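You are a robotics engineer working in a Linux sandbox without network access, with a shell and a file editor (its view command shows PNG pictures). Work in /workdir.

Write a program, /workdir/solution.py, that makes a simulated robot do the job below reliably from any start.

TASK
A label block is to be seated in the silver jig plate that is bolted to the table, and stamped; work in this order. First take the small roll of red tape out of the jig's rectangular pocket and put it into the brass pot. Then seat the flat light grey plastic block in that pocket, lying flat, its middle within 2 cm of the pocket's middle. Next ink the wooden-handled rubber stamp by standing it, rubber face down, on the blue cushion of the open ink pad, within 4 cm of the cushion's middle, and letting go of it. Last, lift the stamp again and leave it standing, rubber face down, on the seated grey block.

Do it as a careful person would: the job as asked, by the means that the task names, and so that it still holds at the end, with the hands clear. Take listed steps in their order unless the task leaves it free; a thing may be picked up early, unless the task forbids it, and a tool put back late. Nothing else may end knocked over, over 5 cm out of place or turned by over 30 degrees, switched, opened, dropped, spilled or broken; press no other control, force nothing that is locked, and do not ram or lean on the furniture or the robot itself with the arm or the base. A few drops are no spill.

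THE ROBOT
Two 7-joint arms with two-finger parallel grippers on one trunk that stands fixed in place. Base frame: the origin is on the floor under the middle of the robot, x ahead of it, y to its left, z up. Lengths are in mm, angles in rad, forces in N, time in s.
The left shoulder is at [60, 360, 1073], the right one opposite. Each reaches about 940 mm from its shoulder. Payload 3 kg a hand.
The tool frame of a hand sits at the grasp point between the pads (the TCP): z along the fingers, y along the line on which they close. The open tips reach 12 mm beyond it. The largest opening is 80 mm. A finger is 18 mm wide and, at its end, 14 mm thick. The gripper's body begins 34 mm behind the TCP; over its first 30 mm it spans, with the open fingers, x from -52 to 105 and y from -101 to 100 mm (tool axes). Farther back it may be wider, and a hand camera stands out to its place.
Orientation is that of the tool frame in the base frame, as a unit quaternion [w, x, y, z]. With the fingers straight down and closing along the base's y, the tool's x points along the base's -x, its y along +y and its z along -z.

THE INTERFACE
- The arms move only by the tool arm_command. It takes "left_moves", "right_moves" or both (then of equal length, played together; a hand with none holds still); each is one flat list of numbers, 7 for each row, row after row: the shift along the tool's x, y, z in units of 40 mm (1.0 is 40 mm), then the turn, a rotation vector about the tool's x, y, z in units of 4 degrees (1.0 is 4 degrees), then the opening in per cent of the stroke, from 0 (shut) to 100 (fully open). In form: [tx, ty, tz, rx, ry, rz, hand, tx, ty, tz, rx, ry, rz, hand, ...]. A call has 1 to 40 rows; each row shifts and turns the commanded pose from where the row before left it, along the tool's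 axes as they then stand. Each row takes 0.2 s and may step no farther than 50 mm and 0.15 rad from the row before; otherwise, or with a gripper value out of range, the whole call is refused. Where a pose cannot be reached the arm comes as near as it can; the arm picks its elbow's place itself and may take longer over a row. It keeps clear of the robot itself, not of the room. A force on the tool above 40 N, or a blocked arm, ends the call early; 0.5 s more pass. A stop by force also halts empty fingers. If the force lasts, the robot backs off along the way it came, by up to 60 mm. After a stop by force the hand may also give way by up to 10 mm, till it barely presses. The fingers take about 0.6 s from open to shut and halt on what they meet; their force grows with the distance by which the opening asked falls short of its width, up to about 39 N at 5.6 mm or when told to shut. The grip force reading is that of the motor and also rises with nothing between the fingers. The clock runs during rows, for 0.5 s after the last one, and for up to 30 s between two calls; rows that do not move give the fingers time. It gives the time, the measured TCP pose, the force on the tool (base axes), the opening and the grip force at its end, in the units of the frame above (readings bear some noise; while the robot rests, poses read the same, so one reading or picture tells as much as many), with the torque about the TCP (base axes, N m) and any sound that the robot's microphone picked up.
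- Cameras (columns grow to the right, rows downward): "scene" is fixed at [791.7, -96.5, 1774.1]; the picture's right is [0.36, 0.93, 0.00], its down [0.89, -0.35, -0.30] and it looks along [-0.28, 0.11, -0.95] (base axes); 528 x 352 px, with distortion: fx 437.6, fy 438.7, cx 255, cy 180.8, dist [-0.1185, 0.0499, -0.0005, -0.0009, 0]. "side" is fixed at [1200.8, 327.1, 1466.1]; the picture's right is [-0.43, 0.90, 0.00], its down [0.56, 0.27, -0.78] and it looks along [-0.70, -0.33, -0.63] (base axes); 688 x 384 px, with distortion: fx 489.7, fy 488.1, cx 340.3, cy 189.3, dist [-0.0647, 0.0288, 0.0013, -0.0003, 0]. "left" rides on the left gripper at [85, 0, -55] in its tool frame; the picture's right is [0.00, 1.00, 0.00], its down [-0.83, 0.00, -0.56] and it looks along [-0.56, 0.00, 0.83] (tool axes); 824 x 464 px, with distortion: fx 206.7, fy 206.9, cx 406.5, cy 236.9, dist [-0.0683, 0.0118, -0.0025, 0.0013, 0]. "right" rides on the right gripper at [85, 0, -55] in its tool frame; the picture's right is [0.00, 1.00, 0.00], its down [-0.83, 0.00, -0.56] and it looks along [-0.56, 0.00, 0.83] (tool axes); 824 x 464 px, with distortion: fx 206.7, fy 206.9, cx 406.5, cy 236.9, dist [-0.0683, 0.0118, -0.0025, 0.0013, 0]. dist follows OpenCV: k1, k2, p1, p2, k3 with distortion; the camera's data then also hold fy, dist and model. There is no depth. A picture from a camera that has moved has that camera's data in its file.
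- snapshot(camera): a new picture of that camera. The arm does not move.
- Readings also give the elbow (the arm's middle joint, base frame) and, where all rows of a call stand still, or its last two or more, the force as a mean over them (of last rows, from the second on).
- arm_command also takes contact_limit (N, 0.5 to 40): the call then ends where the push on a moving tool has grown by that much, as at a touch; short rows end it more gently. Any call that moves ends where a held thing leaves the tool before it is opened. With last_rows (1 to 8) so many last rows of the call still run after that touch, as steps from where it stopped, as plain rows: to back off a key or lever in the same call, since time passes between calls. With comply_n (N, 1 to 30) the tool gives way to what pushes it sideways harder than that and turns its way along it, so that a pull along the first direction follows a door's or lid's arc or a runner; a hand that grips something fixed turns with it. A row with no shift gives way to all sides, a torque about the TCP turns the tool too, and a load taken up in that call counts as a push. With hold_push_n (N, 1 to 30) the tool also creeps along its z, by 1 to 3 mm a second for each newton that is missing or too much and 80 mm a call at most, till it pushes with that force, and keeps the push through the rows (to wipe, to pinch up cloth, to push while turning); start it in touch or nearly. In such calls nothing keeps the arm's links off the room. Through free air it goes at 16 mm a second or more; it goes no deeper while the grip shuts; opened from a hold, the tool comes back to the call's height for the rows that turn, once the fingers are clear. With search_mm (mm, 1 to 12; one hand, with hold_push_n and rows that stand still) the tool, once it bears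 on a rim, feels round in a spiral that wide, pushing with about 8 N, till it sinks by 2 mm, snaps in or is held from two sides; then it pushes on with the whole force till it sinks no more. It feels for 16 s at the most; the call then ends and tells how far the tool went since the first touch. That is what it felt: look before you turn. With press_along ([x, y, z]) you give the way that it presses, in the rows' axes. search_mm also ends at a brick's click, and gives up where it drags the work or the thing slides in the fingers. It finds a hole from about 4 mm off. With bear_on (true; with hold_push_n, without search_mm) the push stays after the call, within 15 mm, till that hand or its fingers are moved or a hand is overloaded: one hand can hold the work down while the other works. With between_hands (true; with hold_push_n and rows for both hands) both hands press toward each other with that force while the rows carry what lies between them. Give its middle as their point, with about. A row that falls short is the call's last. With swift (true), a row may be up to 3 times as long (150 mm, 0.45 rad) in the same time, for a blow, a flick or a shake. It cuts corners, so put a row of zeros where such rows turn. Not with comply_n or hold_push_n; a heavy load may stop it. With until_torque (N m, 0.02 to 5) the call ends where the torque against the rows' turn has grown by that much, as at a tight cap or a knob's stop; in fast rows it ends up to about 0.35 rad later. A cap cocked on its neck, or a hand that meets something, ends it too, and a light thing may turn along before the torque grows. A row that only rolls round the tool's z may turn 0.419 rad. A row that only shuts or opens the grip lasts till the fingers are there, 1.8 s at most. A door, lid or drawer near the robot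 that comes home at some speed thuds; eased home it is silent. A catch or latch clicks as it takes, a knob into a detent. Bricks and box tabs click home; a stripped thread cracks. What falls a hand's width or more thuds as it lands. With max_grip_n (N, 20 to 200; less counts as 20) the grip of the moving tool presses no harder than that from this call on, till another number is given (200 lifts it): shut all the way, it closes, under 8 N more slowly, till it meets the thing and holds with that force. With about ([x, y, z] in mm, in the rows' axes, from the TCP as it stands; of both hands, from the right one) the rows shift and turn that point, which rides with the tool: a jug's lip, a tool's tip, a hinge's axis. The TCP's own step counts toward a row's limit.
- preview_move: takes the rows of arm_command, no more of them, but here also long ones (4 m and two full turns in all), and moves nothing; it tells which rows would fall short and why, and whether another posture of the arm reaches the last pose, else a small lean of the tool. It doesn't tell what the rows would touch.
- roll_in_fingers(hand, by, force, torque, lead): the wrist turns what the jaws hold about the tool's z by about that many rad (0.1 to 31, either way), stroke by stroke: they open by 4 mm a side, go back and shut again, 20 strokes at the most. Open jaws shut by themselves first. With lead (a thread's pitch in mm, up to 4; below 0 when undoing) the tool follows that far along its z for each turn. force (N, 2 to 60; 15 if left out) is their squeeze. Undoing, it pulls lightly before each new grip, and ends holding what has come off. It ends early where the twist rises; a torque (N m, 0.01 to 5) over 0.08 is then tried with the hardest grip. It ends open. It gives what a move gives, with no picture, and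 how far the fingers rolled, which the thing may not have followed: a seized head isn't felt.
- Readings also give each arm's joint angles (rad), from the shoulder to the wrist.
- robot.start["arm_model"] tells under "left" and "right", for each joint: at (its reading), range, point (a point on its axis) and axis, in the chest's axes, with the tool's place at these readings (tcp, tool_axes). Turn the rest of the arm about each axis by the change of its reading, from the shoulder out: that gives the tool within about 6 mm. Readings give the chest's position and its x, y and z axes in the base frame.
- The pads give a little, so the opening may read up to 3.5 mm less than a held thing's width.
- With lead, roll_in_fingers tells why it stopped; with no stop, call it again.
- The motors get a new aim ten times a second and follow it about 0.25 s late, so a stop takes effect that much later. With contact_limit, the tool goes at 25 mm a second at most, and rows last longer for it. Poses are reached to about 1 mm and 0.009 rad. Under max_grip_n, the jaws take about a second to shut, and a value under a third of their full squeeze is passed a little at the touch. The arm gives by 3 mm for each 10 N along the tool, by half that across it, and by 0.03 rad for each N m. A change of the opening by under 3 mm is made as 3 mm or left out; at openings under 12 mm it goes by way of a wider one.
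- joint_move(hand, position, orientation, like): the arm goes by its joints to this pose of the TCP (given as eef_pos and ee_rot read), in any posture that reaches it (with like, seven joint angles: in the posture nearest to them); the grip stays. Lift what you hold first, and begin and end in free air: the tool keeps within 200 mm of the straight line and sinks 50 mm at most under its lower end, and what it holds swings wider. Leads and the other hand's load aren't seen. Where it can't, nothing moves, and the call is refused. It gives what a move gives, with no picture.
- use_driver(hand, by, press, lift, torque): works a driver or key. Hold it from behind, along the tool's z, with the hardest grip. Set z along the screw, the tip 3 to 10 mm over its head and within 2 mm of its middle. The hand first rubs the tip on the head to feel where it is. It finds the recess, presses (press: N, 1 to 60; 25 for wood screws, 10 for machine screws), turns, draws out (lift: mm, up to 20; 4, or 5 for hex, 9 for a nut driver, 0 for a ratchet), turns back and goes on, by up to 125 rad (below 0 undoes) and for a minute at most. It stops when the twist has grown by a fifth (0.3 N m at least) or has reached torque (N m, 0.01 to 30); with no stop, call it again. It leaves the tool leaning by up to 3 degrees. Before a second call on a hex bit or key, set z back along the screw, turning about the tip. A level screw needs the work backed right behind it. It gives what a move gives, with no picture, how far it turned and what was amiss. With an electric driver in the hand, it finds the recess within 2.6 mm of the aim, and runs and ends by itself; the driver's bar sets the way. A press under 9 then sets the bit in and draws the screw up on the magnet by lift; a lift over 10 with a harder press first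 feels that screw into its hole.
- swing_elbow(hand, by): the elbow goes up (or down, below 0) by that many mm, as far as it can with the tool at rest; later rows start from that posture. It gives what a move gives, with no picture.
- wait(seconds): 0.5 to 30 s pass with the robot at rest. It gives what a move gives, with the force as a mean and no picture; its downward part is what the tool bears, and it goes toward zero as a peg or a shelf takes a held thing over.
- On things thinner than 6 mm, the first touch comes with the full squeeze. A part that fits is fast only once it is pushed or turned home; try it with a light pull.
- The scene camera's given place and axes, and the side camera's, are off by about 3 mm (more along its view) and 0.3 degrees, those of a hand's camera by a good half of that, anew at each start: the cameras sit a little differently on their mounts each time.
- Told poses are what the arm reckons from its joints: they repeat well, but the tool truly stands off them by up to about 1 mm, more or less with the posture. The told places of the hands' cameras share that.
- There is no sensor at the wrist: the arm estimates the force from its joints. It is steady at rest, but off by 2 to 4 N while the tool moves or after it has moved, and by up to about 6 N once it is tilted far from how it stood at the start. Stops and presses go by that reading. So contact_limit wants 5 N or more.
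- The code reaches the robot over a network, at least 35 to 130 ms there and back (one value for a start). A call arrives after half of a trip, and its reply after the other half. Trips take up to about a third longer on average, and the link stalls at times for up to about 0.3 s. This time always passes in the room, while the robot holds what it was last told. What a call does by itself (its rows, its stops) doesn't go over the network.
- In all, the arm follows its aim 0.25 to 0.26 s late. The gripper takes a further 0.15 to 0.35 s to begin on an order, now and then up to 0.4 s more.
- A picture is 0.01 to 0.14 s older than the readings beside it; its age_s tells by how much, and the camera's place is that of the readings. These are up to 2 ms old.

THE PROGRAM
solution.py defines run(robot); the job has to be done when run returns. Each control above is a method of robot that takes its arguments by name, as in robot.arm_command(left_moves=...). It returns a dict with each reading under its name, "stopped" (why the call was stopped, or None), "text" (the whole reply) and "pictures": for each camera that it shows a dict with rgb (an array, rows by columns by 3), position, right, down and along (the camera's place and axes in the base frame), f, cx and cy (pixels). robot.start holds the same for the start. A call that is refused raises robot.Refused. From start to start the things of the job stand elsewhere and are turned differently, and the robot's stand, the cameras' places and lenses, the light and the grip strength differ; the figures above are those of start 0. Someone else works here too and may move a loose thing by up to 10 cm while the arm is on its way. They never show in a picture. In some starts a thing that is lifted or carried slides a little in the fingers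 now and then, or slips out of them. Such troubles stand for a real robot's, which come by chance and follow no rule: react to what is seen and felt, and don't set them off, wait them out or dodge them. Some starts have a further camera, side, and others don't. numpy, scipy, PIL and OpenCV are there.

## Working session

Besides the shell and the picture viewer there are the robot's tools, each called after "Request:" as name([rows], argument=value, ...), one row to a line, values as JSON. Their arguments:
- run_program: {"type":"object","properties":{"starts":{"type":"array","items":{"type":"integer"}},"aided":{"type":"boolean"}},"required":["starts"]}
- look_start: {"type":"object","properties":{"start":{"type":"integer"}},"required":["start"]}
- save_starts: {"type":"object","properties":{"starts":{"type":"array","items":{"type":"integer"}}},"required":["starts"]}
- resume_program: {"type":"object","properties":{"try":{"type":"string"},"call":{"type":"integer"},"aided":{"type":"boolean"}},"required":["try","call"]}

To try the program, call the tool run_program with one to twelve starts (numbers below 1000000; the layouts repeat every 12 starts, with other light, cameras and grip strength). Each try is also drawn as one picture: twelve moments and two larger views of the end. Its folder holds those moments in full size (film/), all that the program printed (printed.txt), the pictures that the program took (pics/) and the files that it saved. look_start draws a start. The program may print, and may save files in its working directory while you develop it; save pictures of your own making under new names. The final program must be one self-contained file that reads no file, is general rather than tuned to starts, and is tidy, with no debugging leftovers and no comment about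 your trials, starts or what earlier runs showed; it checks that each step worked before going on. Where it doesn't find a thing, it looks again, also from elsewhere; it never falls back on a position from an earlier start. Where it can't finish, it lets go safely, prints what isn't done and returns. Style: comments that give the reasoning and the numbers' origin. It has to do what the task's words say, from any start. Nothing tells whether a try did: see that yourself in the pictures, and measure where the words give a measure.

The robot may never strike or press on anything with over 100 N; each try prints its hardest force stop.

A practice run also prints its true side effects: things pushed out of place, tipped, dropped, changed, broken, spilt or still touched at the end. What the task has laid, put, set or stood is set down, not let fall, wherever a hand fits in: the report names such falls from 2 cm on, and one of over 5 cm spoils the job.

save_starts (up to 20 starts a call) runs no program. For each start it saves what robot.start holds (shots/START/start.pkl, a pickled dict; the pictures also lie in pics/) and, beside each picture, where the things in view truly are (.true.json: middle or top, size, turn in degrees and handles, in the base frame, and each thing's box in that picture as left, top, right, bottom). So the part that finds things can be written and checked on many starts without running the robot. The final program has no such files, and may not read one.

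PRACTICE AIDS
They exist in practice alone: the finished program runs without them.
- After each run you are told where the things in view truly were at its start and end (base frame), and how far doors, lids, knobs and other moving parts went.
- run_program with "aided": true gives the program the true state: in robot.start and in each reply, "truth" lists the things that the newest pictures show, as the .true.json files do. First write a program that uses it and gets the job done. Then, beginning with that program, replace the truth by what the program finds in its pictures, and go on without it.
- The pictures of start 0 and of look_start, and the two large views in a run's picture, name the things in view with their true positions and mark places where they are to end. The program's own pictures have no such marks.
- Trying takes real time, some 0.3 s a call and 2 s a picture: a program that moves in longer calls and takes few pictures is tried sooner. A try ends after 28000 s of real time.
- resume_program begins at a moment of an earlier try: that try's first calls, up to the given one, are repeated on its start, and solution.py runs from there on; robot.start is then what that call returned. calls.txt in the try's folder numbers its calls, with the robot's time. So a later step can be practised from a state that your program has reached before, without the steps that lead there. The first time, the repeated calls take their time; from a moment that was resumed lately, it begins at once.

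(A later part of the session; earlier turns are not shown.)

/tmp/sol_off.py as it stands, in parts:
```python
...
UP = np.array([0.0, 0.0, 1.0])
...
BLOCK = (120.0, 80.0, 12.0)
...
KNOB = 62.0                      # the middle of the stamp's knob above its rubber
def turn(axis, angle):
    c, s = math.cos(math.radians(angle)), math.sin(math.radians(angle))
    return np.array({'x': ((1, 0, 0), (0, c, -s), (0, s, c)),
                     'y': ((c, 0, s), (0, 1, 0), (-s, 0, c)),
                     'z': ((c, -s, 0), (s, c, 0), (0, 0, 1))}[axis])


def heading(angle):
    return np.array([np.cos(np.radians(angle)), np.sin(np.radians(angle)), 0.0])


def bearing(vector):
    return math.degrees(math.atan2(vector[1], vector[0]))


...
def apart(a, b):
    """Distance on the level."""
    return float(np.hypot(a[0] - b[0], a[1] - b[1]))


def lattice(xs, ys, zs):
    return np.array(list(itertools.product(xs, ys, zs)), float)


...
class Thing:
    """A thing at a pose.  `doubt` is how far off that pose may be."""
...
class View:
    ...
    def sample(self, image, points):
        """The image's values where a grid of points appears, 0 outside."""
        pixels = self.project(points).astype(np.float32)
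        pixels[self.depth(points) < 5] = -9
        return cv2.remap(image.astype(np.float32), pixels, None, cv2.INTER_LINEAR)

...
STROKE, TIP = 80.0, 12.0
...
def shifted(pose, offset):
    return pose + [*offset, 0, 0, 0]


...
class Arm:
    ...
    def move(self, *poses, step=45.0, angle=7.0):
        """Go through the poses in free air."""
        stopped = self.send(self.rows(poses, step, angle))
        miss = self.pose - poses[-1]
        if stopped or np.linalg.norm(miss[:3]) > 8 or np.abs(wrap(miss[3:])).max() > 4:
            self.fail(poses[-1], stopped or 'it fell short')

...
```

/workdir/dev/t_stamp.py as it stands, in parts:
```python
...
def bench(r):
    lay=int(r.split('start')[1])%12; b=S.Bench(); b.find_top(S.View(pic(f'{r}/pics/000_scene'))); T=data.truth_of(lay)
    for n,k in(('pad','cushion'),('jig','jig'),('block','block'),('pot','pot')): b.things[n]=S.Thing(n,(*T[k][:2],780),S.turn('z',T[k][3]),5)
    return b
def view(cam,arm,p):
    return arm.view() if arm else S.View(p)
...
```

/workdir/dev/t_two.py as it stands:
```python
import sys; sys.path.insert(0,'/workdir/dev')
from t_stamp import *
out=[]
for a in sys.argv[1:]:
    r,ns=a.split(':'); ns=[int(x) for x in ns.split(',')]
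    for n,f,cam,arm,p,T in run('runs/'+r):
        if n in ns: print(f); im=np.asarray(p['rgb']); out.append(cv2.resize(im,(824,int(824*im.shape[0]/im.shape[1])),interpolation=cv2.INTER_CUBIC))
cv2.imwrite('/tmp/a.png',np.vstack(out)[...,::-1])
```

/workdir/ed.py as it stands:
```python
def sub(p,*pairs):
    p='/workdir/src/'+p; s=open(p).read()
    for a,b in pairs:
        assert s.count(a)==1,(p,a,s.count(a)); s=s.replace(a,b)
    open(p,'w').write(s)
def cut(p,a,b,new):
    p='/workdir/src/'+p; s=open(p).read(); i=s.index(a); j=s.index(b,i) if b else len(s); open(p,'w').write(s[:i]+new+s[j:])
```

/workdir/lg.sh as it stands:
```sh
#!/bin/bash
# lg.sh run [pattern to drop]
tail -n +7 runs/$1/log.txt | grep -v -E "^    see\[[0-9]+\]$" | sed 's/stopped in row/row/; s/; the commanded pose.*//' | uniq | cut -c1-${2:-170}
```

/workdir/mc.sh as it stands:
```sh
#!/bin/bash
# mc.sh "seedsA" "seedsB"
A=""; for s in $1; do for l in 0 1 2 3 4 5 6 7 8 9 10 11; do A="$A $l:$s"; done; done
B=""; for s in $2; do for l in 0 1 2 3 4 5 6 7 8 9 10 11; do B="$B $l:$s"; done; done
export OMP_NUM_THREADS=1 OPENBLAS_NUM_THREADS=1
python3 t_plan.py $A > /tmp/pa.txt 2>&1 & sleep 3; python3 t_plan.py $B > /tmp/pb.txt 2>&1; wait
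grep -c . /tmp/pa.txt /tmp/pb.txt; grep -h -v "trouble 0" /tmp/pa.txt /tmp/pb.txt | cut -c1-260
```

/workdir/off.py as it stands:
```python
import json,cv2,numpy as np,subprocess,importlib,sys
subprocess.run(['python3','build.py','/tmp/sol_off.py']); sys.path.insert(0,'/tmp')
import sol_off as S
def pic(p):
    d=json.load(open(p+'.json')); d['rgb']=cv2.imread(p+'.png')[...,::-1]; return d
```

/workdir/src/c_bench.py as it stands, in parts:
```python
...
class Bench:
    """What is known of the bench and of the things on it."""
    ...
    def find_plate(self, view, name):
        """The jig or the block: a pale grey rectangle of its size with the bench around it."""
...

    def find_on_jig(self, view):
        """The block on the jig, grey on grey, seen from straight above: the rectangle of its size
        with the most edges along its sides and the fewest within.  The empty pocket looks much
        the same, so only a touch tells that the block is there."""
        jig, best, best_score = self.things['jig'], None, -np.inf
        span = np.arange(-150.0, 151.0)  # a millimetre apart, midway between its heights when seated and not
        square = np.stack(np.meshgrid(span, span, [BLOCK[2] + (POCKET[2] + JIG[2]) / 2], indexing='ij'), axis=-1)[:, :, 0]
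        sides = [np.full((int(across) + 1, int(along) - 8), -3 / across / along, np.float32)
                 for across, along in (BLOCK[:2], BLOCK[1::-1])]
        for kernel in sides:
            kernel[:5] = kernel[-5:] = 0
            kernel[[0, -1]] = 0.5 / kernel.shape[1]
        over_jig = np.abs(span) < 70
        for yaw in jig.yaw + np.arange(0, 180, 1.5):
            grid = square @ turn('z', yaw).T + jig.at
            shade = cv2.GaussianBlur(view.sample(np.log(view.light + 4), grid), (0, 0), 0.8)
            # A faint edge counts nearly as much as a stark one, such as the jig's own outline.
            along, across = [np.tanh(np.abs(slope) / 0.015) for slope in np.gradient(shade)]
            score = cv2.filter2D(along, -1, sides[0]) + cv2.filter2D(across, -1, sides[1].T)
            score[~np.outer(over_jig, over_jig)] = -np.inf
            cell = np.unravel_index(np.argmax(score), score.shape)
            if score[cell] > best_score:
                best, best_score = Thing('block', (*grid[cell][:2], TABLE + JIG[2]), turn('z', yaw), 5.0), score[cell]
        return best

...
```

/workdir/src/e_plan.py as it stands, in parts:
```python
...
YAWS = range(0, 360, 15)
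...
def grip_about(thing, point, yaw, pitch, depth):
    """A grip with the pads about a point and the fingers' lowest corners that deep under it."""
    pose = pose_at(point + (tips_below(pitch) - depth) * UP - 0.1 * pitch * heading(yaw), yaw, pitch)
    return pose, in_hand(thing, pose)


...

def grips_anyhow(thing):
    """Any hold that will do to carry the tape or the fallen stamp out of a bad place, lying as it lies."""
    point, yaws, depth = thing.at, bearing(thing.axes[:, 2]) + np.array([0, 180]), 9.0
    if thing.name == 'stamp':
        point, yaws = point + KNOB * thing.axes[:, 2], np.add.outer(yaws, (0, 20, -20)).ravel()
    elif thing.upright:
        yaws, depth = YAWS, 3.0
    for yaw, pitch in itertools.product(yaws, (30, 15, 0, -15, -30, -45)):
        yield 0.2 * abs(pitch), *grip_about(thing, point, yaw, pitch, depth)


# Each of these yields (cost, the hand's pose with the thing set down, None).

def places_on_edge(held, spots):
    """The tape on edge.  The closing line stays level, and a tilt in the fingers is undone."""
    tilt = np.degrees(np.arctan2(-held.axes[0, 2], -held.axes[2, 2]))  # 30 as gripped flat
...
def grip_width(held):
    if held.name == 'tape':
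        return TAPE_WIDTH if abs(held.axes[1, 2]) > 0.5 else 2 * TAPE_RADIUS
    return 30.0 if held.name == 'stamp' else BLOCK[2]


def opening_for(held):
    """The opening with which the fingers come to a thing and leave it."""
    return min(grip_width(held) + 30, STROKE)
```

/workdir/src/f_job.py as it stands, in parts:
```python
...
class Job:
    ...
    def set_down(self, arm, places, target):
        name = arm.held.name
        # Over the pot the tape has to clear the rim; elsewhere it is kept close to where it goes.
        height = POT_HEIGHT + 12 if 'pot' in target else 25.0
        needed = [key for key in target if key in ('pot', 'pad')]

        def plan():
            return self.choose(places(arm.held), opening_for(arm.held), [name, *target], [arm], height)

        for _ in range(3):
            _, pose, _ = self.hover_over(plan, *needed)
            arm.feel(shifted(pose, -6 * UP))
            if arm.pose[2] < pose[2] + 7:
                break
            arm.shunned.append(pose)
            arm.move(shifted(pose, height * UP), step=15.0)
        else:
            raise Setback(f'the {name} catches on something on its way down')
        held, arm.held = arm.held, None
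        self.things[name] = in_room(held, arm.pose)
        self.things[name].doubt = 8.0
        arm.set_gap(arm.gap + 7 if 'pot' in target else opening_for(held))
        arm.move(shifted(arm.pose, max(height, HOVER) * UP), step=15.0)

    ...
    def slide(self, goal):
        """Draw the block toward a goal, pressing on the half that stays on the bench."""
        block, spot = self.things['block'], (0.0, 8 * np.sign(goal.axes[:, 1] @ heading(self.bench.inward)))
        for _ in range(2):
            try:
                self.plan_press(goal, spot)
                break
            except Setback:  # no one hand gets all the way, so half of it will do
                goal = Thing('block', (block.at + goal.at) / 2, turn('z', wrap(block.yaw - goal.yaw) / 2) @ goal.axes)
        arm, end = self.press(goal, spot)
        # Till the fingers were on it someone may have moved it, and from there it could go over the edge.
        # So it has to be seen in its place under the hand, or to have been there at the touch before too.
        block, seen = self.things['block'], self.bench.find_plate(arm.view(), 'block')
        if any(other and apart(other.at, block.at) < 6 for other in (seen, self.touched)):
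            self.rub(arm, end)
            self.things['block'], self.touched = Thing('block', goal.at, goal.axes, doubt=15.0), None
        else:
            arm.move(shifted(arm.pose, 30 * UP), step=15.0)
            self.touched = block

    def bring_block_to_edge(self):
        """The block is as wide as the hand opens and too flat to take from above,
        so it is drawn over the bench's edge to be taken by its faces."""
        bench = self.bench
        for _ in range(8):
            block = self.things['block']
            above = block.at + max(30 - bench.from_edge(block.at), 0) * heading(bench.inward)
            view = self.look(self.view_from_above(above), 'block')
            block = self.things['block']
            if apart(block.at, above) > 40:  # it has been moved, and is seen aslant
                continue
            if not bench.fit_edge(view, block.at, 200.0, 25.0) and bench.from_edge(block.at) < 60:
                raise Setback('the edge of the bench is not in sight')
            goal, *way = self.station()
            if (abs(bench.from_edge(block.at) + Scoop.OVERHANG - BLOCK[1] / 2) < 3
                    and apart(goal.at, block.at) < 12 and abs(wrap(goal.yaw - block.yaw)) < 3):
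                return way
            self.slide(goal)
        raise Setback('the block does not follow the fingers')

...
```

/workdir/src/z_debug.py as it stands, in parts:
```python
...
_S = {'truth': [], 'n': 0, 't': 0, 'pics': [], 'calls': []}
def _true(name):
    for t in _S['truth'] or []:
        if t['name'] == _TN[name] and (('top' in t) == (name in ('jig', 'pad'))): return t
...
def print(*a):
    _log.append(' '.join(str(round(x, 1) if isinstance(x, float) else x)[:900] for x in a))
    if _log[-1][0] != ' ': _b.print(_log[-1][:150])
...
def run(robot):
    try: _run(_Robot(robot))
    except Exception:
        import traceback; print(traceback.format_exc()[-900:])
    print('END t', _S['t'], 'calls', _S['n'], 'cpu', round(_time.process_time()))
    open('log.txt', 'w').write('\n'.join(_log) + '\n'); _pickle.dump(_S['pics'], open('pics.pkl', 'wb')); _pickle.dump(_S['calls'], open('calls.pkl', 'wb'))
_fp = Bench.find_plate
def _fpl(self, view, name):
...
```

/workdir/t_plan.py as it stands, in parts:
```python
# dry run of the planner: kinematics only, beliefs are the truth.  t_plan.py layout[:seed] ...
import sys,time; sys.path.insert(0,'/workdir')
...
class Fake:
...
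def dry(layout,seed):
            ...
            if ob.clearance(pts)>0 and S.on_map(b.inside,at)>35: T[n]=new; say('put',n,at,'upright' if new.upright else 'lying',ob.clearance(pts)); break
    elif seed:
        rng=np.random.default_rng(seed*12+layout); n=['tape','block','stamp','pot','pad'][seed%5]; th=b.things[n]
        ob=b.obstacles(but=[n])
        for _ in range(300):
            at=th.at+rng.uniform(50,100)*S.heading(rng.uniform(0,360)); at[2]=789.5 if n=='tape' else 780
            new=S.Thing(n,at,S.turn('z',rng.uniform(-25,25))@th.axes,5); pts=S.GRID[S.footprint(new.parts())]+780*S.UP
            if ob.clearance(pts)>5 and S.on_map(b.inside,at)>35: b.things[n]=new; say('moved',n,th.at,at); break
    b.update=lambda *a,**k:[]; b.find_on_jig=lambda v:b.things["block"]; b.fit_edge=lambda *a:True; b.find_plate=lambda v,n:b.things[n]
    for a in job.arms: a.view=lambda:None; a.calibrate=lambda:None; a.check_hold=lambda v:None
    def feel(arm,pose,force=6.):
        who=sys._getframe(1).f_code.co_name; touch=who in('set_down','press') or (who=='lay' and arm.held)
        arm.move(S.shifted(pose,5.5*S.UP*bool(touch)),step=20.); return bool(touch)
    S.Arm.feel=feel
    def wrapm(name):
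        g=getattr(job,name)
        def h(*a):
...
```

Request:
run_program(starts=[0,5,10,6], aided=true)

```text
start 0: the program ran to its end; ended at 307 s after 181 calls; force stops 0; side effects: none; picture: runs/027_start0/film.png
truly, at the start (base frame, mm): insulating tape middle [656.0, -194.0, 799.0], turned 28.0 degrees; brass oil pot middle [682.0, 135.0, 820.0], turned 138.0 degrees; plastic test coupon middle [630.0, -14.0, 786.0], turned -90.0 degrees; pocket of the coupon jig top [660.0, -200.0, 790.0], turned -90.0 degrees; rubber stamp middle [802.0, 83.0, 819.0], turned -7.0 degrees; ink pad top [635.0, 288.0, 794.0], turned 38.0 degrees; green start button middle [590.0, -585.0, 873.0], slid to -0.0 (shut 0.0, open 5.0); ink pad middle [612.0, 317.0, 788.0], turned 38.0 degrees; speed dial middle [720.0, -620.0, 874.0], turned to 90.0 degrees (shut 0.0, open 270.0); red stop button middle [590.0, -650.0, 873.0], slid to -0.0 (shut 0.0, open 5.0); spindle plug middle [680.0, -484.0, 700.0], turned 180.0 degrees
truly, at the end (base frame, mm): insulating tape middle [684.0, 133.0, 815.0], turned -74.0 degrees; brass oil pot middle [683.0, 135.0, 820.0], turned 139.0 degrees; plastic test coupon middle [662.0, -200.0, 796.0], turned -90.0 degrees; pocket of the coupon jig top [660.0, -200.0, 790.0], turned -90.0 degrees; rubber stamp middle [657.0, -202.0, 841.0], turned 89.0 degrees; ink pad top [635.0, 288.0, 794.0], turned 38.0 degrees; red stop button middle [590.0, -650.0, 873.0], slid to -0.0 (shut 0.0, open 5.0); green start button middle [590.0, -585.0, 873.0], slid to -0.0 (shut 0.0, open 5.0); vacuum valve lever middle [595.0, -778.0, 889.0], turned to 0.0 degrees (shut 0.0, open 90.0)
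truly, parts that move: green start button slides from 0 (shut) to 5 (open) mm: -0 at the start, -0 to -0 on the way, -0 at the end; speed dial turns from 0 (shut) to 270 (open) degrees: 90 at the start, 90 to 90 on the way, 90 at the end; red stop button slides from 0 (shut) to 5 (open) mm: -0 at the start, -0 to -0 on the way, -0 at the end; vacuum valve lever turns from 0 (shut) to 90 (open) degrees: 0 at the start, 0 to 0 on the way, 0 at the end
A setback: the tape slipped out of the fingers.
All done.
END t 307.1 calls 181 cpu 48

start 5: the program ran to its end; ended at 239 s after 152 calls; force stops 0; side effects: none; picture: runs/027_start5/film.png
truly, at the start (base frame, mm): insulating tape middle [256.0, -609.0, 799.0], turned 52.0 degrees; brass oil pot middle [531.0, -472.0, 820.0], turned -46.0 degrees; plastic test coupon middle [353.0, -408.0, 786.0], turned -135.0 degrees; pocket of the coupon jig top [255.0, -608.0, 790.0], turned -135.0 degrees; rubber stamp middle [612.0, -522.0, 819.0], turned -61.0 degrees; ink pad top [560.0, -189.0, 794.0], turned -159.0 degrees; green start button middle [-67.0, -831.0, 873.0], slid to -0.0 (shut 0.0, open 5.0); speed dial middle [0.0, -948.0, 874.0], turned to 90.0 degrees (shut 0.0, open 270.0); red stop button middle [-113.0, -877.0, 873.0], slid to -0.0 (shut 0.0, open 5.0); vacuum pump switch middle [-99.0, -1047.0, 877.0], turned to 0.0 degrees (shut 0.0, open 90.0); vacuum valve lever middle [-200.0, -971.0, 889.0], turned to 0.0 degrees (shut 0.0, open 90.0); spindle plug middle [68.0, -823.0, 700.0], turned 135.0 degrees
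truly, at the end (base frame, mm): insulating tape middle [534.0, -472.0, 814.0], turned -30.0 degrees; brass oil pot middle [531.0, -472.0, 820.0], turned -46.0 degrees; plastic test coupon middle [254.0, -607.0, 796.0], turned 45.0 degrees; pocket of the coupon jig top [255.0, -608.0, 790.0], turned -135.0 degrees; rubber stamp middle [254.0, -608.0, 841.0], turned 43.0 degrees; ink pad top [560.0, -189.0, 794.0], turned -159.0 degrees; green start button middle [-67.0, -831.0, 873.0], slid to -0.0 (shut 0.0, open 5.0); speed dial middle [0.0, -948.0, 874.0], turned to 90.0 degrees (shut 0.0, open 270.0); red stop button middle [-113.0, -877.0, 873.0], slid to -0.0 (shut 0.0, open 5.0); vacuum pump switch middle [-99.0, -1047.0, 877.0], turned to 0.0 degrees (shut 0.0, open 90.0); vacuum valve lever middle [-200.0, -971.0, 889.0], turned to 0.0 degrees (shut 0.0, open 90.0)
truly, parts that move: green start button slides from 0 (shut) to 5 (open) mm: -0 at the start, -0 to -0 on the way, -0 at the end; speed dial turns from 0 (shut) to 270 (open) degrees: 90 at the start, 90 to 90 on the way, 90 at the end; red stop button slides from 0 (shut) to 5 (open) mm: -0 at the start, -0 to -0 on the way, -0 at the end; vacuum pump switch turns from 0 (shut) to 90 (open) degrees: 0 at the start, 0 to 0 on the way, 0 at the end; vacuum valve lever turns from 0 (shut) to 90 (open) degrees: 0 at the start, 0 to 0 on the way, 0 at the end; spindle shaft turns from 0 (shut) to 360 (open) degrees: 0 at the start, 0 to 0 on the way, 0 at the end
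All done.
END t 238.7 calls 152 cpu 42

start 10: the program ran to its end; ended at 320 s after 185 calls; force stops 0; side effects: none; picture: runs/027_start10/film.png
truly, at the start (base frame, mm): insulating tape middle [660.0, -231.0, 799.0], turned -90.0 degrees; brass oil pot middle [634.0, 80.0, 820.0], turned -131.0 degrees; plastic test coupon middle [612.0, -76.0, 786.0], turned -90.0 degrees; pocket of the coupon jig top [660.0, -250.0, 790.0], turned -90.0 degrees; rubber stamp middle [871.0, 18.0, 819.0], turned -155.0 degrees; ink pad top [661.0, 350.0, 794.0], turned -159.0 degrees; ink pad middle [674.0, 316.0, 788.0], turned -159.0 degrees; spindle tool middle [899.0, 323.0, 849.0], turned 43.0 degrees; green start button middle [590.0, -635.0, 873.0], slid to -0.0 (shut 0.0, open 5.0)
truly, at the end (base frame, mm): insulating tape middle [635.0, 80.0, 815.0], turned 91.0 degrees; brass oil pot middle [634.0, 80.0, 820.0], turned -131.0 degrees; plastic test coupon middle [662.0, -250.0, 796.0], turned -90.0 degrees; pocket of the coupon jig top [660.0, -250.0, 790.0], turned -90.0 degrees; rubber stamp middle [660.0, -251.0, 841.0], turned -91.0 degrees; ink pad top [661.0, 350.0, 794.0], turned -159.0 degrees; green start button middle [590.0, -635.0, 873.0], slid to -0.0 (shut 0.0, open 5.0); red stop button middle [590.0, -700.0, 873.0], slid to -0.0 (shut 0.0, open 5.0); vacuum valve lever middle [595.0, -828.0, 889.0], turned to 0.0 degrees (shut 0.0, open 90.0)
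truly, parts that move: green start button slides from 0 (shut) to 5 (open) mm: -0 at the start, -0 to -0 on the way, -0 at the end; red stop button slides from 0 (shut) to 5 (open) mm: -0 at the start, -0 to -0 on the way, -0 at the end; vacuum valve lever turns from 0 (shut) to 90 (open) degrees: 0 at the start, 0 to 0 on the way, 0 at the end; speed dial turns from 0 (shut) to 270 (open) degrees: 90 at the start, 90 to 90 on the way, 90 at the end; spindle shaft turns from 0 (shut) to 360 (open) degrees: 0 at the start, 0 to 0 on the way, 0 at the end
A setback: the tape slipped out of the fingers.
A setback: the tape slipped out of the fingers.
All done.
END t 320.0 calls 185 cpu 45

start 6: the program ran to its end; ended at 299 s after 179 calls; force stops 0; side effects: none; picture: runs/027_start6/film.png
truly, at the start (base frame, mm): insulating tape middle [611.0, -208.0, 799.0], turned 176.0 degrees; brass oil pot middle [626.0, 147.0, 820.0], turned -98.0 degrees; plastic test coupon middle [567.0, -52.0, 786.0], turned -90.0 degrees; pocket of the coupon jig top [610.0, -200.0, 790.0], turned -90.0 degrees; rubber stamp middle [829.0, 102.0, 819.0], turned 112.0 degrees; ink pad top [671.0, 446.0, 794.0], turned 30.0 degrees
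truly, at the end (base frame, mm): insulating tape middle [626.0, 149.0, 815.0], turned 59.0 degrees; brass oil pot middle [626.0, 147.0, 820.0], turned -98.0 degrees; plastic test coupon middle [612.0, -199.0, 796.0], turned -90.0 degrees; pocket of the coupon jig top [610.0, -200.0, 790.0], turned -90.0 degrees; rubber stamp middle [610.0, -200.0, 841.0], turned 64.0 degrees; ink pad top [671.0, 446.0, 794.0], turned 30.0 degrees; red stop button middle [540.0, -650.0, 873.0], slid to -0.0 (shut 0.0, open 5.0); green start button middle [540.0, -585.0, 873.0], slid to -0.0 (shut 0.0, open 5.0); vacuum valve lever middle [545.0, -778.0, 889.0], turned to 0.0 degrees (shut 0.0, open 90.0); speed dial middle [670.0, -620.0, 874.0], turned to 90.0 degrees (shut 0.0, open 270.0); vacuum pump switch middle [670.0, -760.0, 877.0], turned to 0.0 degrees (shut 0.0, open 90.0)
truly, parts that move: red stop button slides from 0 (shut) to 5 (open) mm: -0 at the start, -0 to -0 on the way, -0 at the end; green start button slides from 0 (shut) to 5 (open) mm: -0 at the start, -0 to -0 on the way, -0 at the end; vacuum valve lever turns from 0 (shut) to 90 (open) degrees: 0 at the start, 0 to 0 on the way, 0 at the end; speed dial turns from 0 (shut) to 270 (open) degrees: 90 at the start, 90 to 90 on the way, 90 at the end; vacuum pump switch turns from 0 (shut) to 90 (open) degrees: 0 at the start, 0 to 0 on the way, 0 at the end; spindle shaft turns from 0 (shut) to 360 (open) degrees: 0 at the start, 0 to 0 on the way, 0 at the end
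All done.
END t 299.2 calls 179 cpu 39
```

```bash
cd /workdir; ./lg.sh 027_start0 130 | grep -v "hop\|^    see.*tape\|survey" | tail -n +2; for s in 5 10 6; do echo == $s; ./lg.sh 027_start$s 130 | grep "under hand\|> lay\|> scoop\|true block\|rub\|hold stamp\|MISS\|pick.* 840\|pick.* 854"; done
```

```text
  > transfer [13] t=11 tape pot
  > pick [17] t=24 right [ 652.3 -192.9  811.4  -15.    30.     0. ]
  > set_down [21] t=31 right
      STOP 23 row 10 (right hand): the held thing left the tool
A setback: the tape slipped out of the fingers.
      true tape [ 661. -177.  799.] yaw 53 tilt 0  [28]
    see[28] | block e[-1.8 -3.3] -0.2d ±11 | pot e[-0.9 -2.7] ±12
  > transfer [28] t=43 tape pot
  > pick [34] t=54 right [ 659.2 -175.5  811.4  -15.    30.     0. ]
  > set_down [38] t=61 right
      true tape [627. -17. 850.] yaw -90 tilt 90  [41]
    hold tape moved [-1.8  0.   3.9] 0.9d err [ 3.2 -0.1 -5.3] tilt 89 true 90
    touch [43] short by [ 0.1 -0.2  1.2]
      true tape [625. -30. 822.] yaw -90 tilt 90  [46]
  > transfer [46] t=75 tape pot
  > pick [52] t=92 left [626.3 -30.2 849.  -90.1   0.    0. ]
  > set_down [56] t=100 left
      true tape [681. 133. 907.] yaw -75 tilt 90  [59]
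    hold tape  err [ 0.8 -0.2  1.1] tilt 90 true 90
    see[59] | pot e[ 1.6 -0. ] ±6
    touch [61] short by [-0.1 -1.4  5.8]
      true tape [684. 133. 815.] yaw -74 tilt 90  [64]
    see[69] | jig e[1.4 0.5] 0.0d ±6
    see[72] | block e[0.7 0.8] -0.3d ±6
  > press [72] t=131 [565.  -12.8 780. ] 89.6
    see[75] | block e[0.1 0.6] -0.3d ±6
    touch [79] short by [ 0.3 -0.3  5.2]
    under hand[80] None err None
    see[84] | block e[1.  0.8] -0.3d ±6
  > press [84] t=147 [565.  -12.8 780. ] 89.6
    see[87] | block e[0.5 0.8] -0.3d ±6
    touch [91] short by [0.5 0.  5.4]
    under hand[92] None err None
    rub dz 0.4 by [-66.    0.4  -0.1]
      true block [569. -14. 786.] yaw -90 tilt 0  [97]
    see[97] | block e[0.5 0.9] -0.3d ±6
  > press [97] t=167 [564.7 -13.1 780. ] 89.7
    see[100] | block e[0.  0.7] -0.4d ±6
    touch [104] short by [ 1.1 -0.1  5.3]
    under hand[105] [-0.3  0.3] err [-0.3  0.1]
    rub dz 0.3 by [-5.4  0.3  0. ]
      true block [564. -13. 786.] yaw -90 tilt 0  [110]
    see[110] | block e[1.1 1.3] -0.7d ±6
  > scoop [110] t=184 right -1
  > lay [119] t=202 right [ 652.5 -199.5  845.9   90.     0.    45. ]
    touch [122] short by [-0.   0.1  5.3]
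  > settle_block [129] t=216
      true block [ 662. -201.  796.] yaw -90 tilt 0  [134]
    on jig [-2.   0.9] 1.5 err [-1.6 -0.6]
  > press [134] t=223 [ 661.4 -199.5  790. ] 90.0
    touch [141] short by [-1.4  0.1  5.2]
  > transfer [142] t=235 stamp pad
    see[147] | stamp e[-0.2 -0.5] 1.2d ±6
  > pick [148] t=251 left [801.8  82.5 840.   15.    0.   25. ]
  > set_down [152] t=258 left
      true stamp [635. 284. 859.] yaw 38 tilt 3  [155]
    hold stamp  err [-1.3 -0.2  0.6] tilt 0 true 3
    see[155] | pad e[-3.8 -2.3] 0.5d ±6
    touch [157] short by [0.5 0.4 7. ]
      true stamp [633. 285. 833.] yaw 37 tilt 0  [160]
    see[160] | stamp e[ 1.8 -1.3] 0.2d ±6
  > transfer [160] t=268 stamp block
    see[163] | stamp e[ 0.3 -0. ] -1.2d ±6
  > pick [164] t=277 left [633.3 285.  854.  -30.    0.   25. ]
  > set_down [168] t=284 left
      true stamp [ 662. -202.  867.] yaw 90 tilt 5  [171]
    hold stamp moved [-6.8 -0.   8.1] -2.0d err [ 5.5  1.3 -6. ] tilt 2 true 5
    touch [173] short by [ 0.4 -0.3  2.1]
      true stamp [ 657. -202.  841.] yaw 89 tilt 0  [176]
    see[176] | stamp e[ 0.5 -1.8] -5.4d ±6
All done.
END t 307.1 calls 181 cpu 48
== 5
    under hand[80] [-0.3  0.7] err [-1.2  1.9]
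    rub dz 0.2 by [ 88.2 122.5   0.4]
      true block [ 439. -288.  786.] yaw -135 tilt 0  [85]
  > scoop [85] t=134 right -1
  > lay [94] t=150 right [ 254.5 -607.4  852.6 -134.7    0.    36. ]
      true block [ 254. -606.  796.] yaw 45 tilt 0  [107]
  > pick [119] t=186 right [ 614.3 -520.9  840.     0.     0.   -25. ]
    hold stamp  err [1.3 2.3 0.5] tilt 0 true 1
  > pick [135] t=212 right [ 560.4 -193.5  854.    75.     0.   -25. ]
    hold stamp  err [0.4 0.3 0.6] tilt 0 true 2
== 10
    under hand[89] [0.3 0.3] err [-0.1 -0.2]
    rub dz 0.3 by [-47.2  -0.5   0. ]
      true block [569. -76. 786.] yaw -91 tilt 0  [94]
    under hand[102] [0.7 0.2] err [ 3.3 -1. ]
    rub dz 0.2 by [-7.1  0.   0.5]
      true block [563. -77. 786.] yaw -90 tilt 0  [107]
  > scoop [107] t=179 right -1
  > lay [118] t=202 right [ 651.6 -251.3  845.9   89.9    0.    45. ]
      true block [ 662. -250.  796.] yaw -90 tilt 0  [133]
  > pick [147] t=250 left [870.6  17.1 840.   45.   15.   25. ]
    hold stamp moved [-0.9 -0.   3.2] -3.1d err [-0.  -0.8 -3.1] tilt 3 true 0
  > pick [168] t=288 left [657.  348.6 854.  -60.   15.   25. ]
    hold stamp  err [-0.4 -0.1  0.5] tilt 0 true 1
== 6
    under hand[61] [-0. -0.] err [-1.2  0.2]
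    rub dz 0.4 by [-52.7   9.   -0.1]
      true block [516. -44. 786.] yaw -90 tilt 0  [66]
  > scoop [66] t=101 right -1
  > lay [75] t=116 right [559.7 306.  835.9  90.    0.   45. ]
      true block [578. 306. 786.] yaw -91 tilt 0  [88]
    under hand[99] [ 0.2 -0. ] err [-0.7 -0.9]
    rub dz 0.5 by [-64.  -20.2   0. ]
      true block [514. 286. 786.] yaw -91 tilt 0  [104]
  > scoop [104] t=168 right -1
  > lay [117] t=194 right [ 600.3 -199.9  845.9   90.1    0.    45. ]
      true block [ 612. -199.  796.] yaw -90 tilt 0  [132]
  > pick [146] t=243 left [829.2 100.8 840.   75.   15.   25. ]
    hold stamp  err [0.6 0.9 0.2] tilt 1 true 3
  > pick [162] t=268 left [665.7 446.  854.    0.   15.   25. ]
    hold stamp  err [-0.6 -0.8  0.2] tilt 0 true 1
```

```bash
cd /workdir; python3 dev/t_two.py 027_start0:80,105
```

```text
runs/027_start0/pics/100_right
runs/027_start0/pics/128_right
```

View /tmp/a.png

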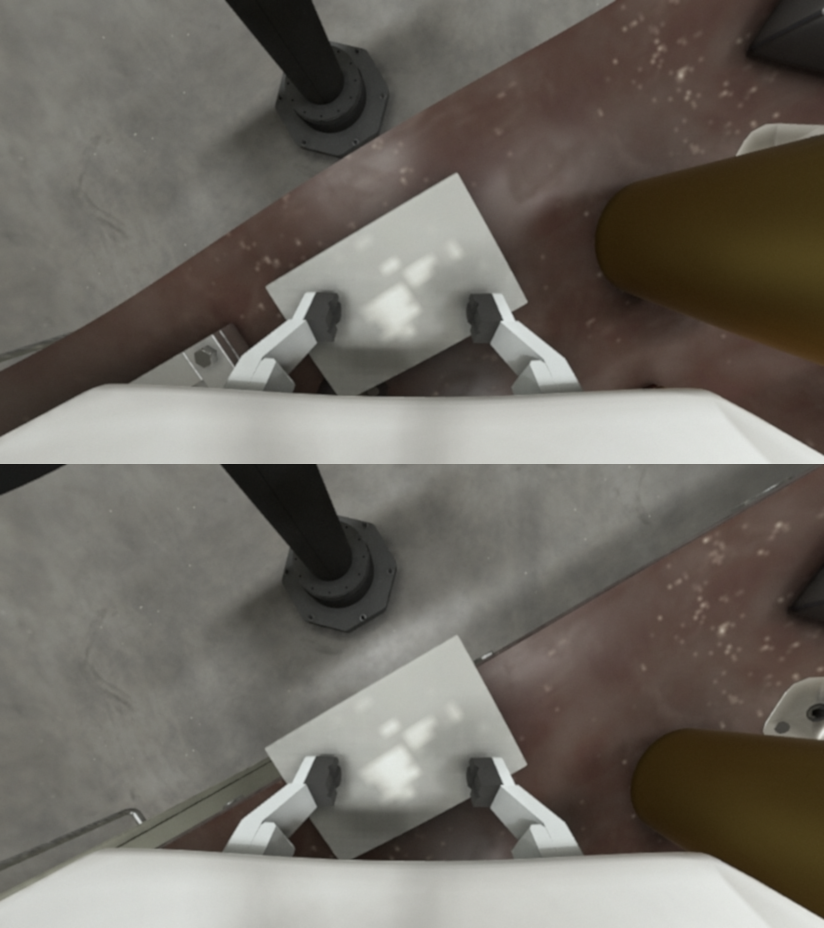

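```bash
cd /workdir; python3 - <<'E'
from ed import sub,cut
sub('c_bench.py',('''    def find_on_jig(self, view):''','''    def block_in_place(self, view):
        """Whether the block hides the bench where it is thought to lie, but for a rim of 4 mm."""
        block = self.things['block']
        face = lattice(*[np.linspace(-0.5, 0.5, 15) * (side - 8) for side in BLOCK[:2]], [BLOCK[2]]) @ block.axes.T + block.at
        return view.sample(view.table & view.seen, face[None]).sum() < 0.05 * view.sample(view.seen, face[None]).sum()

    def find_on_jig(self, view):'''))
sub('f_job.py',('''        block, seen = self.things['block'], self.bench.find_plate(arm.view(), 'block')
        if any(other and apart(other.at, block.at) < 6 for other in (seen, self.touched)):
''','''        block = self.things['block']
        if self.bench.block_in_place(arm.view()) or self.touched and apart(self.touched.at, block.at) < 6:
'''),
('''            arm.feel(shifted(pose, -6 * UP))
''','''            arm.feel(shifted(pose, -12 * UP))
'''))
s=open('t_plan.py').read()
s=s.replace('b.find_plate=lambda v,n:b.things[n]','b.block_in_place=lambda v:True').replace("arm.move(S.shifted(pose,5.5*S.UP*bool(touch)),step=20.)","arm.move(S.shifted(pose,(11.5 if who=='set_down' else 5.5)*S.UP*bool(touch)),step=20.)")
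open('t_plan.py','w').write(s)
s=open('src/z_debug.py').read(); s=s[:s.index('_fp = Bench.find_plate')]+'''_bip = Bench.block_in_place
def _bi(self, view):
    r = _bip(self, view); t = _true('block'); print(f"    under hand[{_S['n']}]", r, 'off', t and (self.things['block'].at - t['centre'])[:2]); return r
Bench.block_in_place = _bi
'''
open('src/z_debug.py','w').write(s)
E
cat > /tmp/m.py <<'E'
import sys,re; sys.path.insert(0,'/workdir/dev')
from t_stamp import *
for r in sorted(glob.glob('runs/027_*')):
    ns=[int(x) for x in re.findall(r'under hand\[(\d+)',open(r+'/log.txt').read())]; b=bench(r); last=None
    for n,f,cam,arm,p,T in run(r):
        last=T['block'] or last
        if n in ns:
            arm.gap=60; v=arm.view(); out=[]
            for d in (0,3,6,10,15,25,50):
                ok=0
                for a in range(0,360,45):
                    b.things['block']=S.Thing('block',np.array(last['centre'])-[0,0,6]+d*S.heading(a),S.turn('z',last['yaw'])); ok+=b.block_in_place(v)
                out.append(int(ok))
            print(r,n,out)
E
python3 /tmp/m.py
```

```text
runs/027_start0 80 [8, 8, 4, 1, 1, 0, 0]
runs/027_start0 92 [8, 8, 4, 1, 1, 0, 0]
runs/027_start0 105 [8, 8, 4, 4, 4, 3, 2]
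runs/027_start10 89 [8, 8, 4, 1, 1, 0, 0]
runs/027_start10 102 [8, 8, 8, 5, 3, 1, 1]
runs/027_start5 80 [8, 8, 5, 3, 2, 1, 1]
runs/027_start6 61 [8, 8, 7, 2, 2, 0, 0]
runs/027_start6 99 [8, 8, 7, 3, 1, 1, 1]
```

```bash
cd /workdir; timeout 575 ./mc.sh "201 203 206" "202 205 209" > /tmp/mc3.txt 2>&1; grep -c . /tmp/pa.txt /tmp/pb.txt; grep -h -v "All done" /tmp/pa.txt /tmp/pb.txt | sed 's/Not done.*press/press/' | cut -c1-200
```

```text
/tmp/pa.txt:36
/tmp/pb.txt:36
2:201 press 0 hops 0 rows 38 link 99 cpu 6 trouble 10 put stamp [766. 107. 797.] lying 26.968997955322266 A setback: no hand can take the stamp on.
3:201 press 0 hops 0 rows 46 link 99 cpu 7 trouble 10 put stamp [716. 159. 797.] lying 10.0 A setback: no hand can take the stamp on.
7:201 press 0 hops 0 rows 42 link 99 cpu 7 trouble 10 put stamp [ 695. -165.  797.] lying 10.0 A setback: no hand can take the stamp on.
0:203 press 0 hops 0 rows 40 link 99 cpu 8 trouble 10 put stamp [680.  51. 815.] lying 15.984498977661133 A setback: no hand can take the stamp on.
1:203 press 0 hops 0 rows 42 link 99 cpu 7 trouble 10 put stamp [715. 216. 815.] lying 5.0 A setback: no hand can take the stamp on.
8:203 press 0 hops 0 rows 42 link 99 cpu 8 trouble 10 put stamp [821.  55. 815.] lying 76.89148712158203 A setback: no hand can take the stamp on.
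10:203 press 0 hops 0 rows 44 link 99 cpu 7 trouble 10 put stamp [851. 119. 815.] lying 17.984500885009766 A setback: no hand can take the stamp on.
3:202 press 0 hops 0 rows 46 link 99 cpu 7 trouble 10 put stamp [588. 134. 797.] lying 5.0 A setback: no hand can take the stamp on.
6:202 press 0 hops 0 rows 42 link 99 cpu 8 trouble 10 put stamp [641. 279. 797.] lying 42.968997955322266 A setback: no hand can take the stamp on.
11:202 press 0 hops 0 rows 46 link 99 cpu 7 trouble 10 put stamp [819.  37. 797.] lying 62.99999237060547 A setback: no hand can take the stamp on.
1:205 press 0 hops 0 rows 42 link 99 cpu 7 trouble 10 put stamp [735. 266. 797.] lying 5.0 A setback: no hand can take the stamp on.
4:205 press 0 hops 0 rows 44 link 99 cpu 7 trouble 10 put stamp [802. 174. 797.] lying 20.0 A setback: no hand can take the stamp on.
5:205 press 0 hops 0 rows 30 link 99 cpu 8 trouble 10 put stamp [ 616. -445.  797.] lying 10.984498977661133 A setback: no hand can take the stamp on.
6:205 press 0 hops 0 rows 42 link 99 cpu 8 trouble 10 put stamp [757. 218. 797.] lying 10.984498977661133 A setback: no hand can take the stamp on.
4:209 press 0 hops 0 rows 44 link 99 cpu 6 trouble 10 put stamp [846.  72. 797.] lying 87.98448181152344 A setback: no hand can take the stamp on.
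10:209 press 0 hops 0 rows 44 link 99 cpu 6 trouble 10 put stamp [638. 189. 797.] lying 17.984500885009766 A setback: no hand can take the stamp on.
```

```bash
cd /workdir; python3 - <<'E'
from ed import sub,cut
cut('e_plan.py','def grips_anyhow(thing):','\n\n# Each of these yields (cost, the hand\'s pose with','''def grips_anyhow(thing):
    """Any hold that will do to carry the tape or the fallen stamp out of a bad place, lying as it lies."""
    axis = bearing(thing.axes[:, 2])
    if thing.name == 'tape':
        holds = [(0, (0, 0, 0), YAWS if thing.upright else (axis, axis + 180))]
    else:  # the knob; the base by its length or its width; the base by its thickness, beside the neck
        holds = [(0, (0, 0, KNOB), np.add.outer((axis, axis + 180), (0, 20, -20)).ravel())]
        holds += [(10 + 5 * across, (x, 0, 8.5), bearing(thing.axes[:, across]) + np.array([90, -90]))
                  for x, across in ((0, 0), (22, 1), (-22, 1), (22, 2), (-22, 2))
                  if abs(thing.axes[2, across]) < 0.1 and x * thing.axes[2, 0] > -5]
    for cost, point, yaws in holds:
        for yaw, pitch in itertools.product(yaws, (30, 15, 0, -15, -30, -45)):
            yield cost + 0.2 * abs(pitch), *grip_about(thing, thing.at + thing.axes @ point, yaw, pitch,
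                                                       3.0 if thing.upright else 9.0)
''')
sub('e_plan.py',('''    return 30.0 if held.name == 'stamp' else BLOCK[2]
''','''    if held.name == 'stamp':  # by its base or by its knob
        return np.abs(held.axes[1]) @ (62, 32, 17) if np.linalg.norm(held.at) < 40 else 30.0
    return BLOCK[2]
'''),
('''    return min(grip_width(held) + 30, STROKE)''','''    return min(round(grip_width(held)) + 30, STROKE)'''))
E
export OMP_NUM_THREADS=1; (python3 t_plan.py 2:201 3:201 7:201 0:203 1:203 8:203 10:203 3:202 > /tmp/a.txt 2>&1 & sleep 2; python3 t_plan.py 6:202 11:202 1:205 4:205 5:205 6:205 4:209 10:209 > /tmp/b.txt 2>&1; wait); cat /tmp/a.txt /tmp/b.txt | sed 's/Not done.*press/NOT/' | cut -c1-170
```

```text
2:201 All done. sL sL sL  press 0 hops 2 rows 238 link 85 cpu 8 trouble 0 put stamp [766. 107. 797.] lying 26.968997955322266
3:201 NOT 0 hops 0 rows 46 link 99 cpu 8 trouble 10 put stamp [716. 159. 797.] lying 10.0 A setback: no hand can take the stamp on.
7:201 All done. sR sR  press 0 hops 1 rows 171 link 59 cpu 3 trouble 0 put stamp [ 695. -165.  797.] lying 10.0
0:203 NOT 0 hops 0 rows 40 link 99 cpu 8 trouble 10 put stamp [680.  51. 815.] lying 15.984498977661133 A setback: no hand can take the stamp on.
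1:203 All done. sL sL sL sL  press 0 hops 2 rows 301 link 80 cpu 13 trouble 0 put stamp [715. 216. 815.] lying 5.0
8:203 NOT 0 hops 0 rows 42 link 99 cpu 8 trouble 10 put stamp [821.  55. 815.] lying 76.89148712158203 A setback: no hand can take the stamp on.
10:203 NOT 0 hops 0 rows 44 link 99 cpu 8 trouble 10 put stamp [851. 119. 815.] lying 17.984500885009766 A setback: no hand can take the stamp on.
3:202 All done. sR sR sR  press 0 hops 1 rows 269 link 56 cpu 7 trouble 0 put stamp [588. 134. 797.] lying 5.0
6:202 All done. sL sL  press 0 hops 1 rows 176 link 49 cpu 4 trouble 0 put stamp [641. 279. 797.] lying 42.968997955322266
11:202 All done. sL sL sL  press 0 hops 1 rows 237 link 45 cpu 8 trouble 0 put stamp [819.  37. 797.] lying 62.99999237060547
1:205 All done. sL sL sL  press 0 hops 0 rows 248 link 80 cpu 8 trouble 0 put stamp [735. 266. 797.] lying 5.0
4:205 NOT 0 hops 0 rows 44 link 99 cpu 7 trouble 10 put stamp [802. 174. 797.] lying 20.0 A setback: no hand can take the stamp on.
5:205 NOT 0 hops 0 rows 30 link 99 cpu 8 trouble 10 put stamp [ 616. -445.  797.] lying 10.984498977661133 A setback: no hand can take the stamp on.
6:205 NOT 0 hops 0 rows 42 link 99 cpu 9 trouble 10 put stamp [757. 218. 797.] lying 10.984498977661133 A setback: no hand can take the stamp on.
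4:209 All done. sL sL sL  press 0 hops 1 rows 226 link 47 cpu 8 trouble 2 put stamp [846.  72. 797.] lying 87.98448181152344 A setback: no hand can take the stamp on.
10:209 All done. sL sR  press 0 hops 2 rows 208 link 57 cpu 4 trouble 0 put stamp [638. 189. 797.] lying 17.984500885009766
```

```bash
cd /workdir && ls && wc -l src/* && cat build.py && python3 build.py solution.py src/z_debug.py && wc -l solution.py
```

```text
build.py
cls.py
data.py
dev
ed.py
geo.py
grid.py
lg.sh
mc.sh
mont.py
off.py
pics
runs
shots
solution.py
src
start0
summ.py
t_dbg.py
t_plan.py
t_scene.py
   118 src/a_head.py
   217 src/b_vision.py
   353 src/c_bench.py
   349 src/d_arm.py
   276 src/e_plan.py
   572 src/f_job.py
    93 src/z_debug.py
  1978 total
import sys,glob
parts=sorted(glob.glob('/workdir/src/[a-m]_*.py'))+sys.argv[2:]
open(sys.argv[1],'w').write(''.join(open(p).read() for p in parts))
1978 solution.py
```

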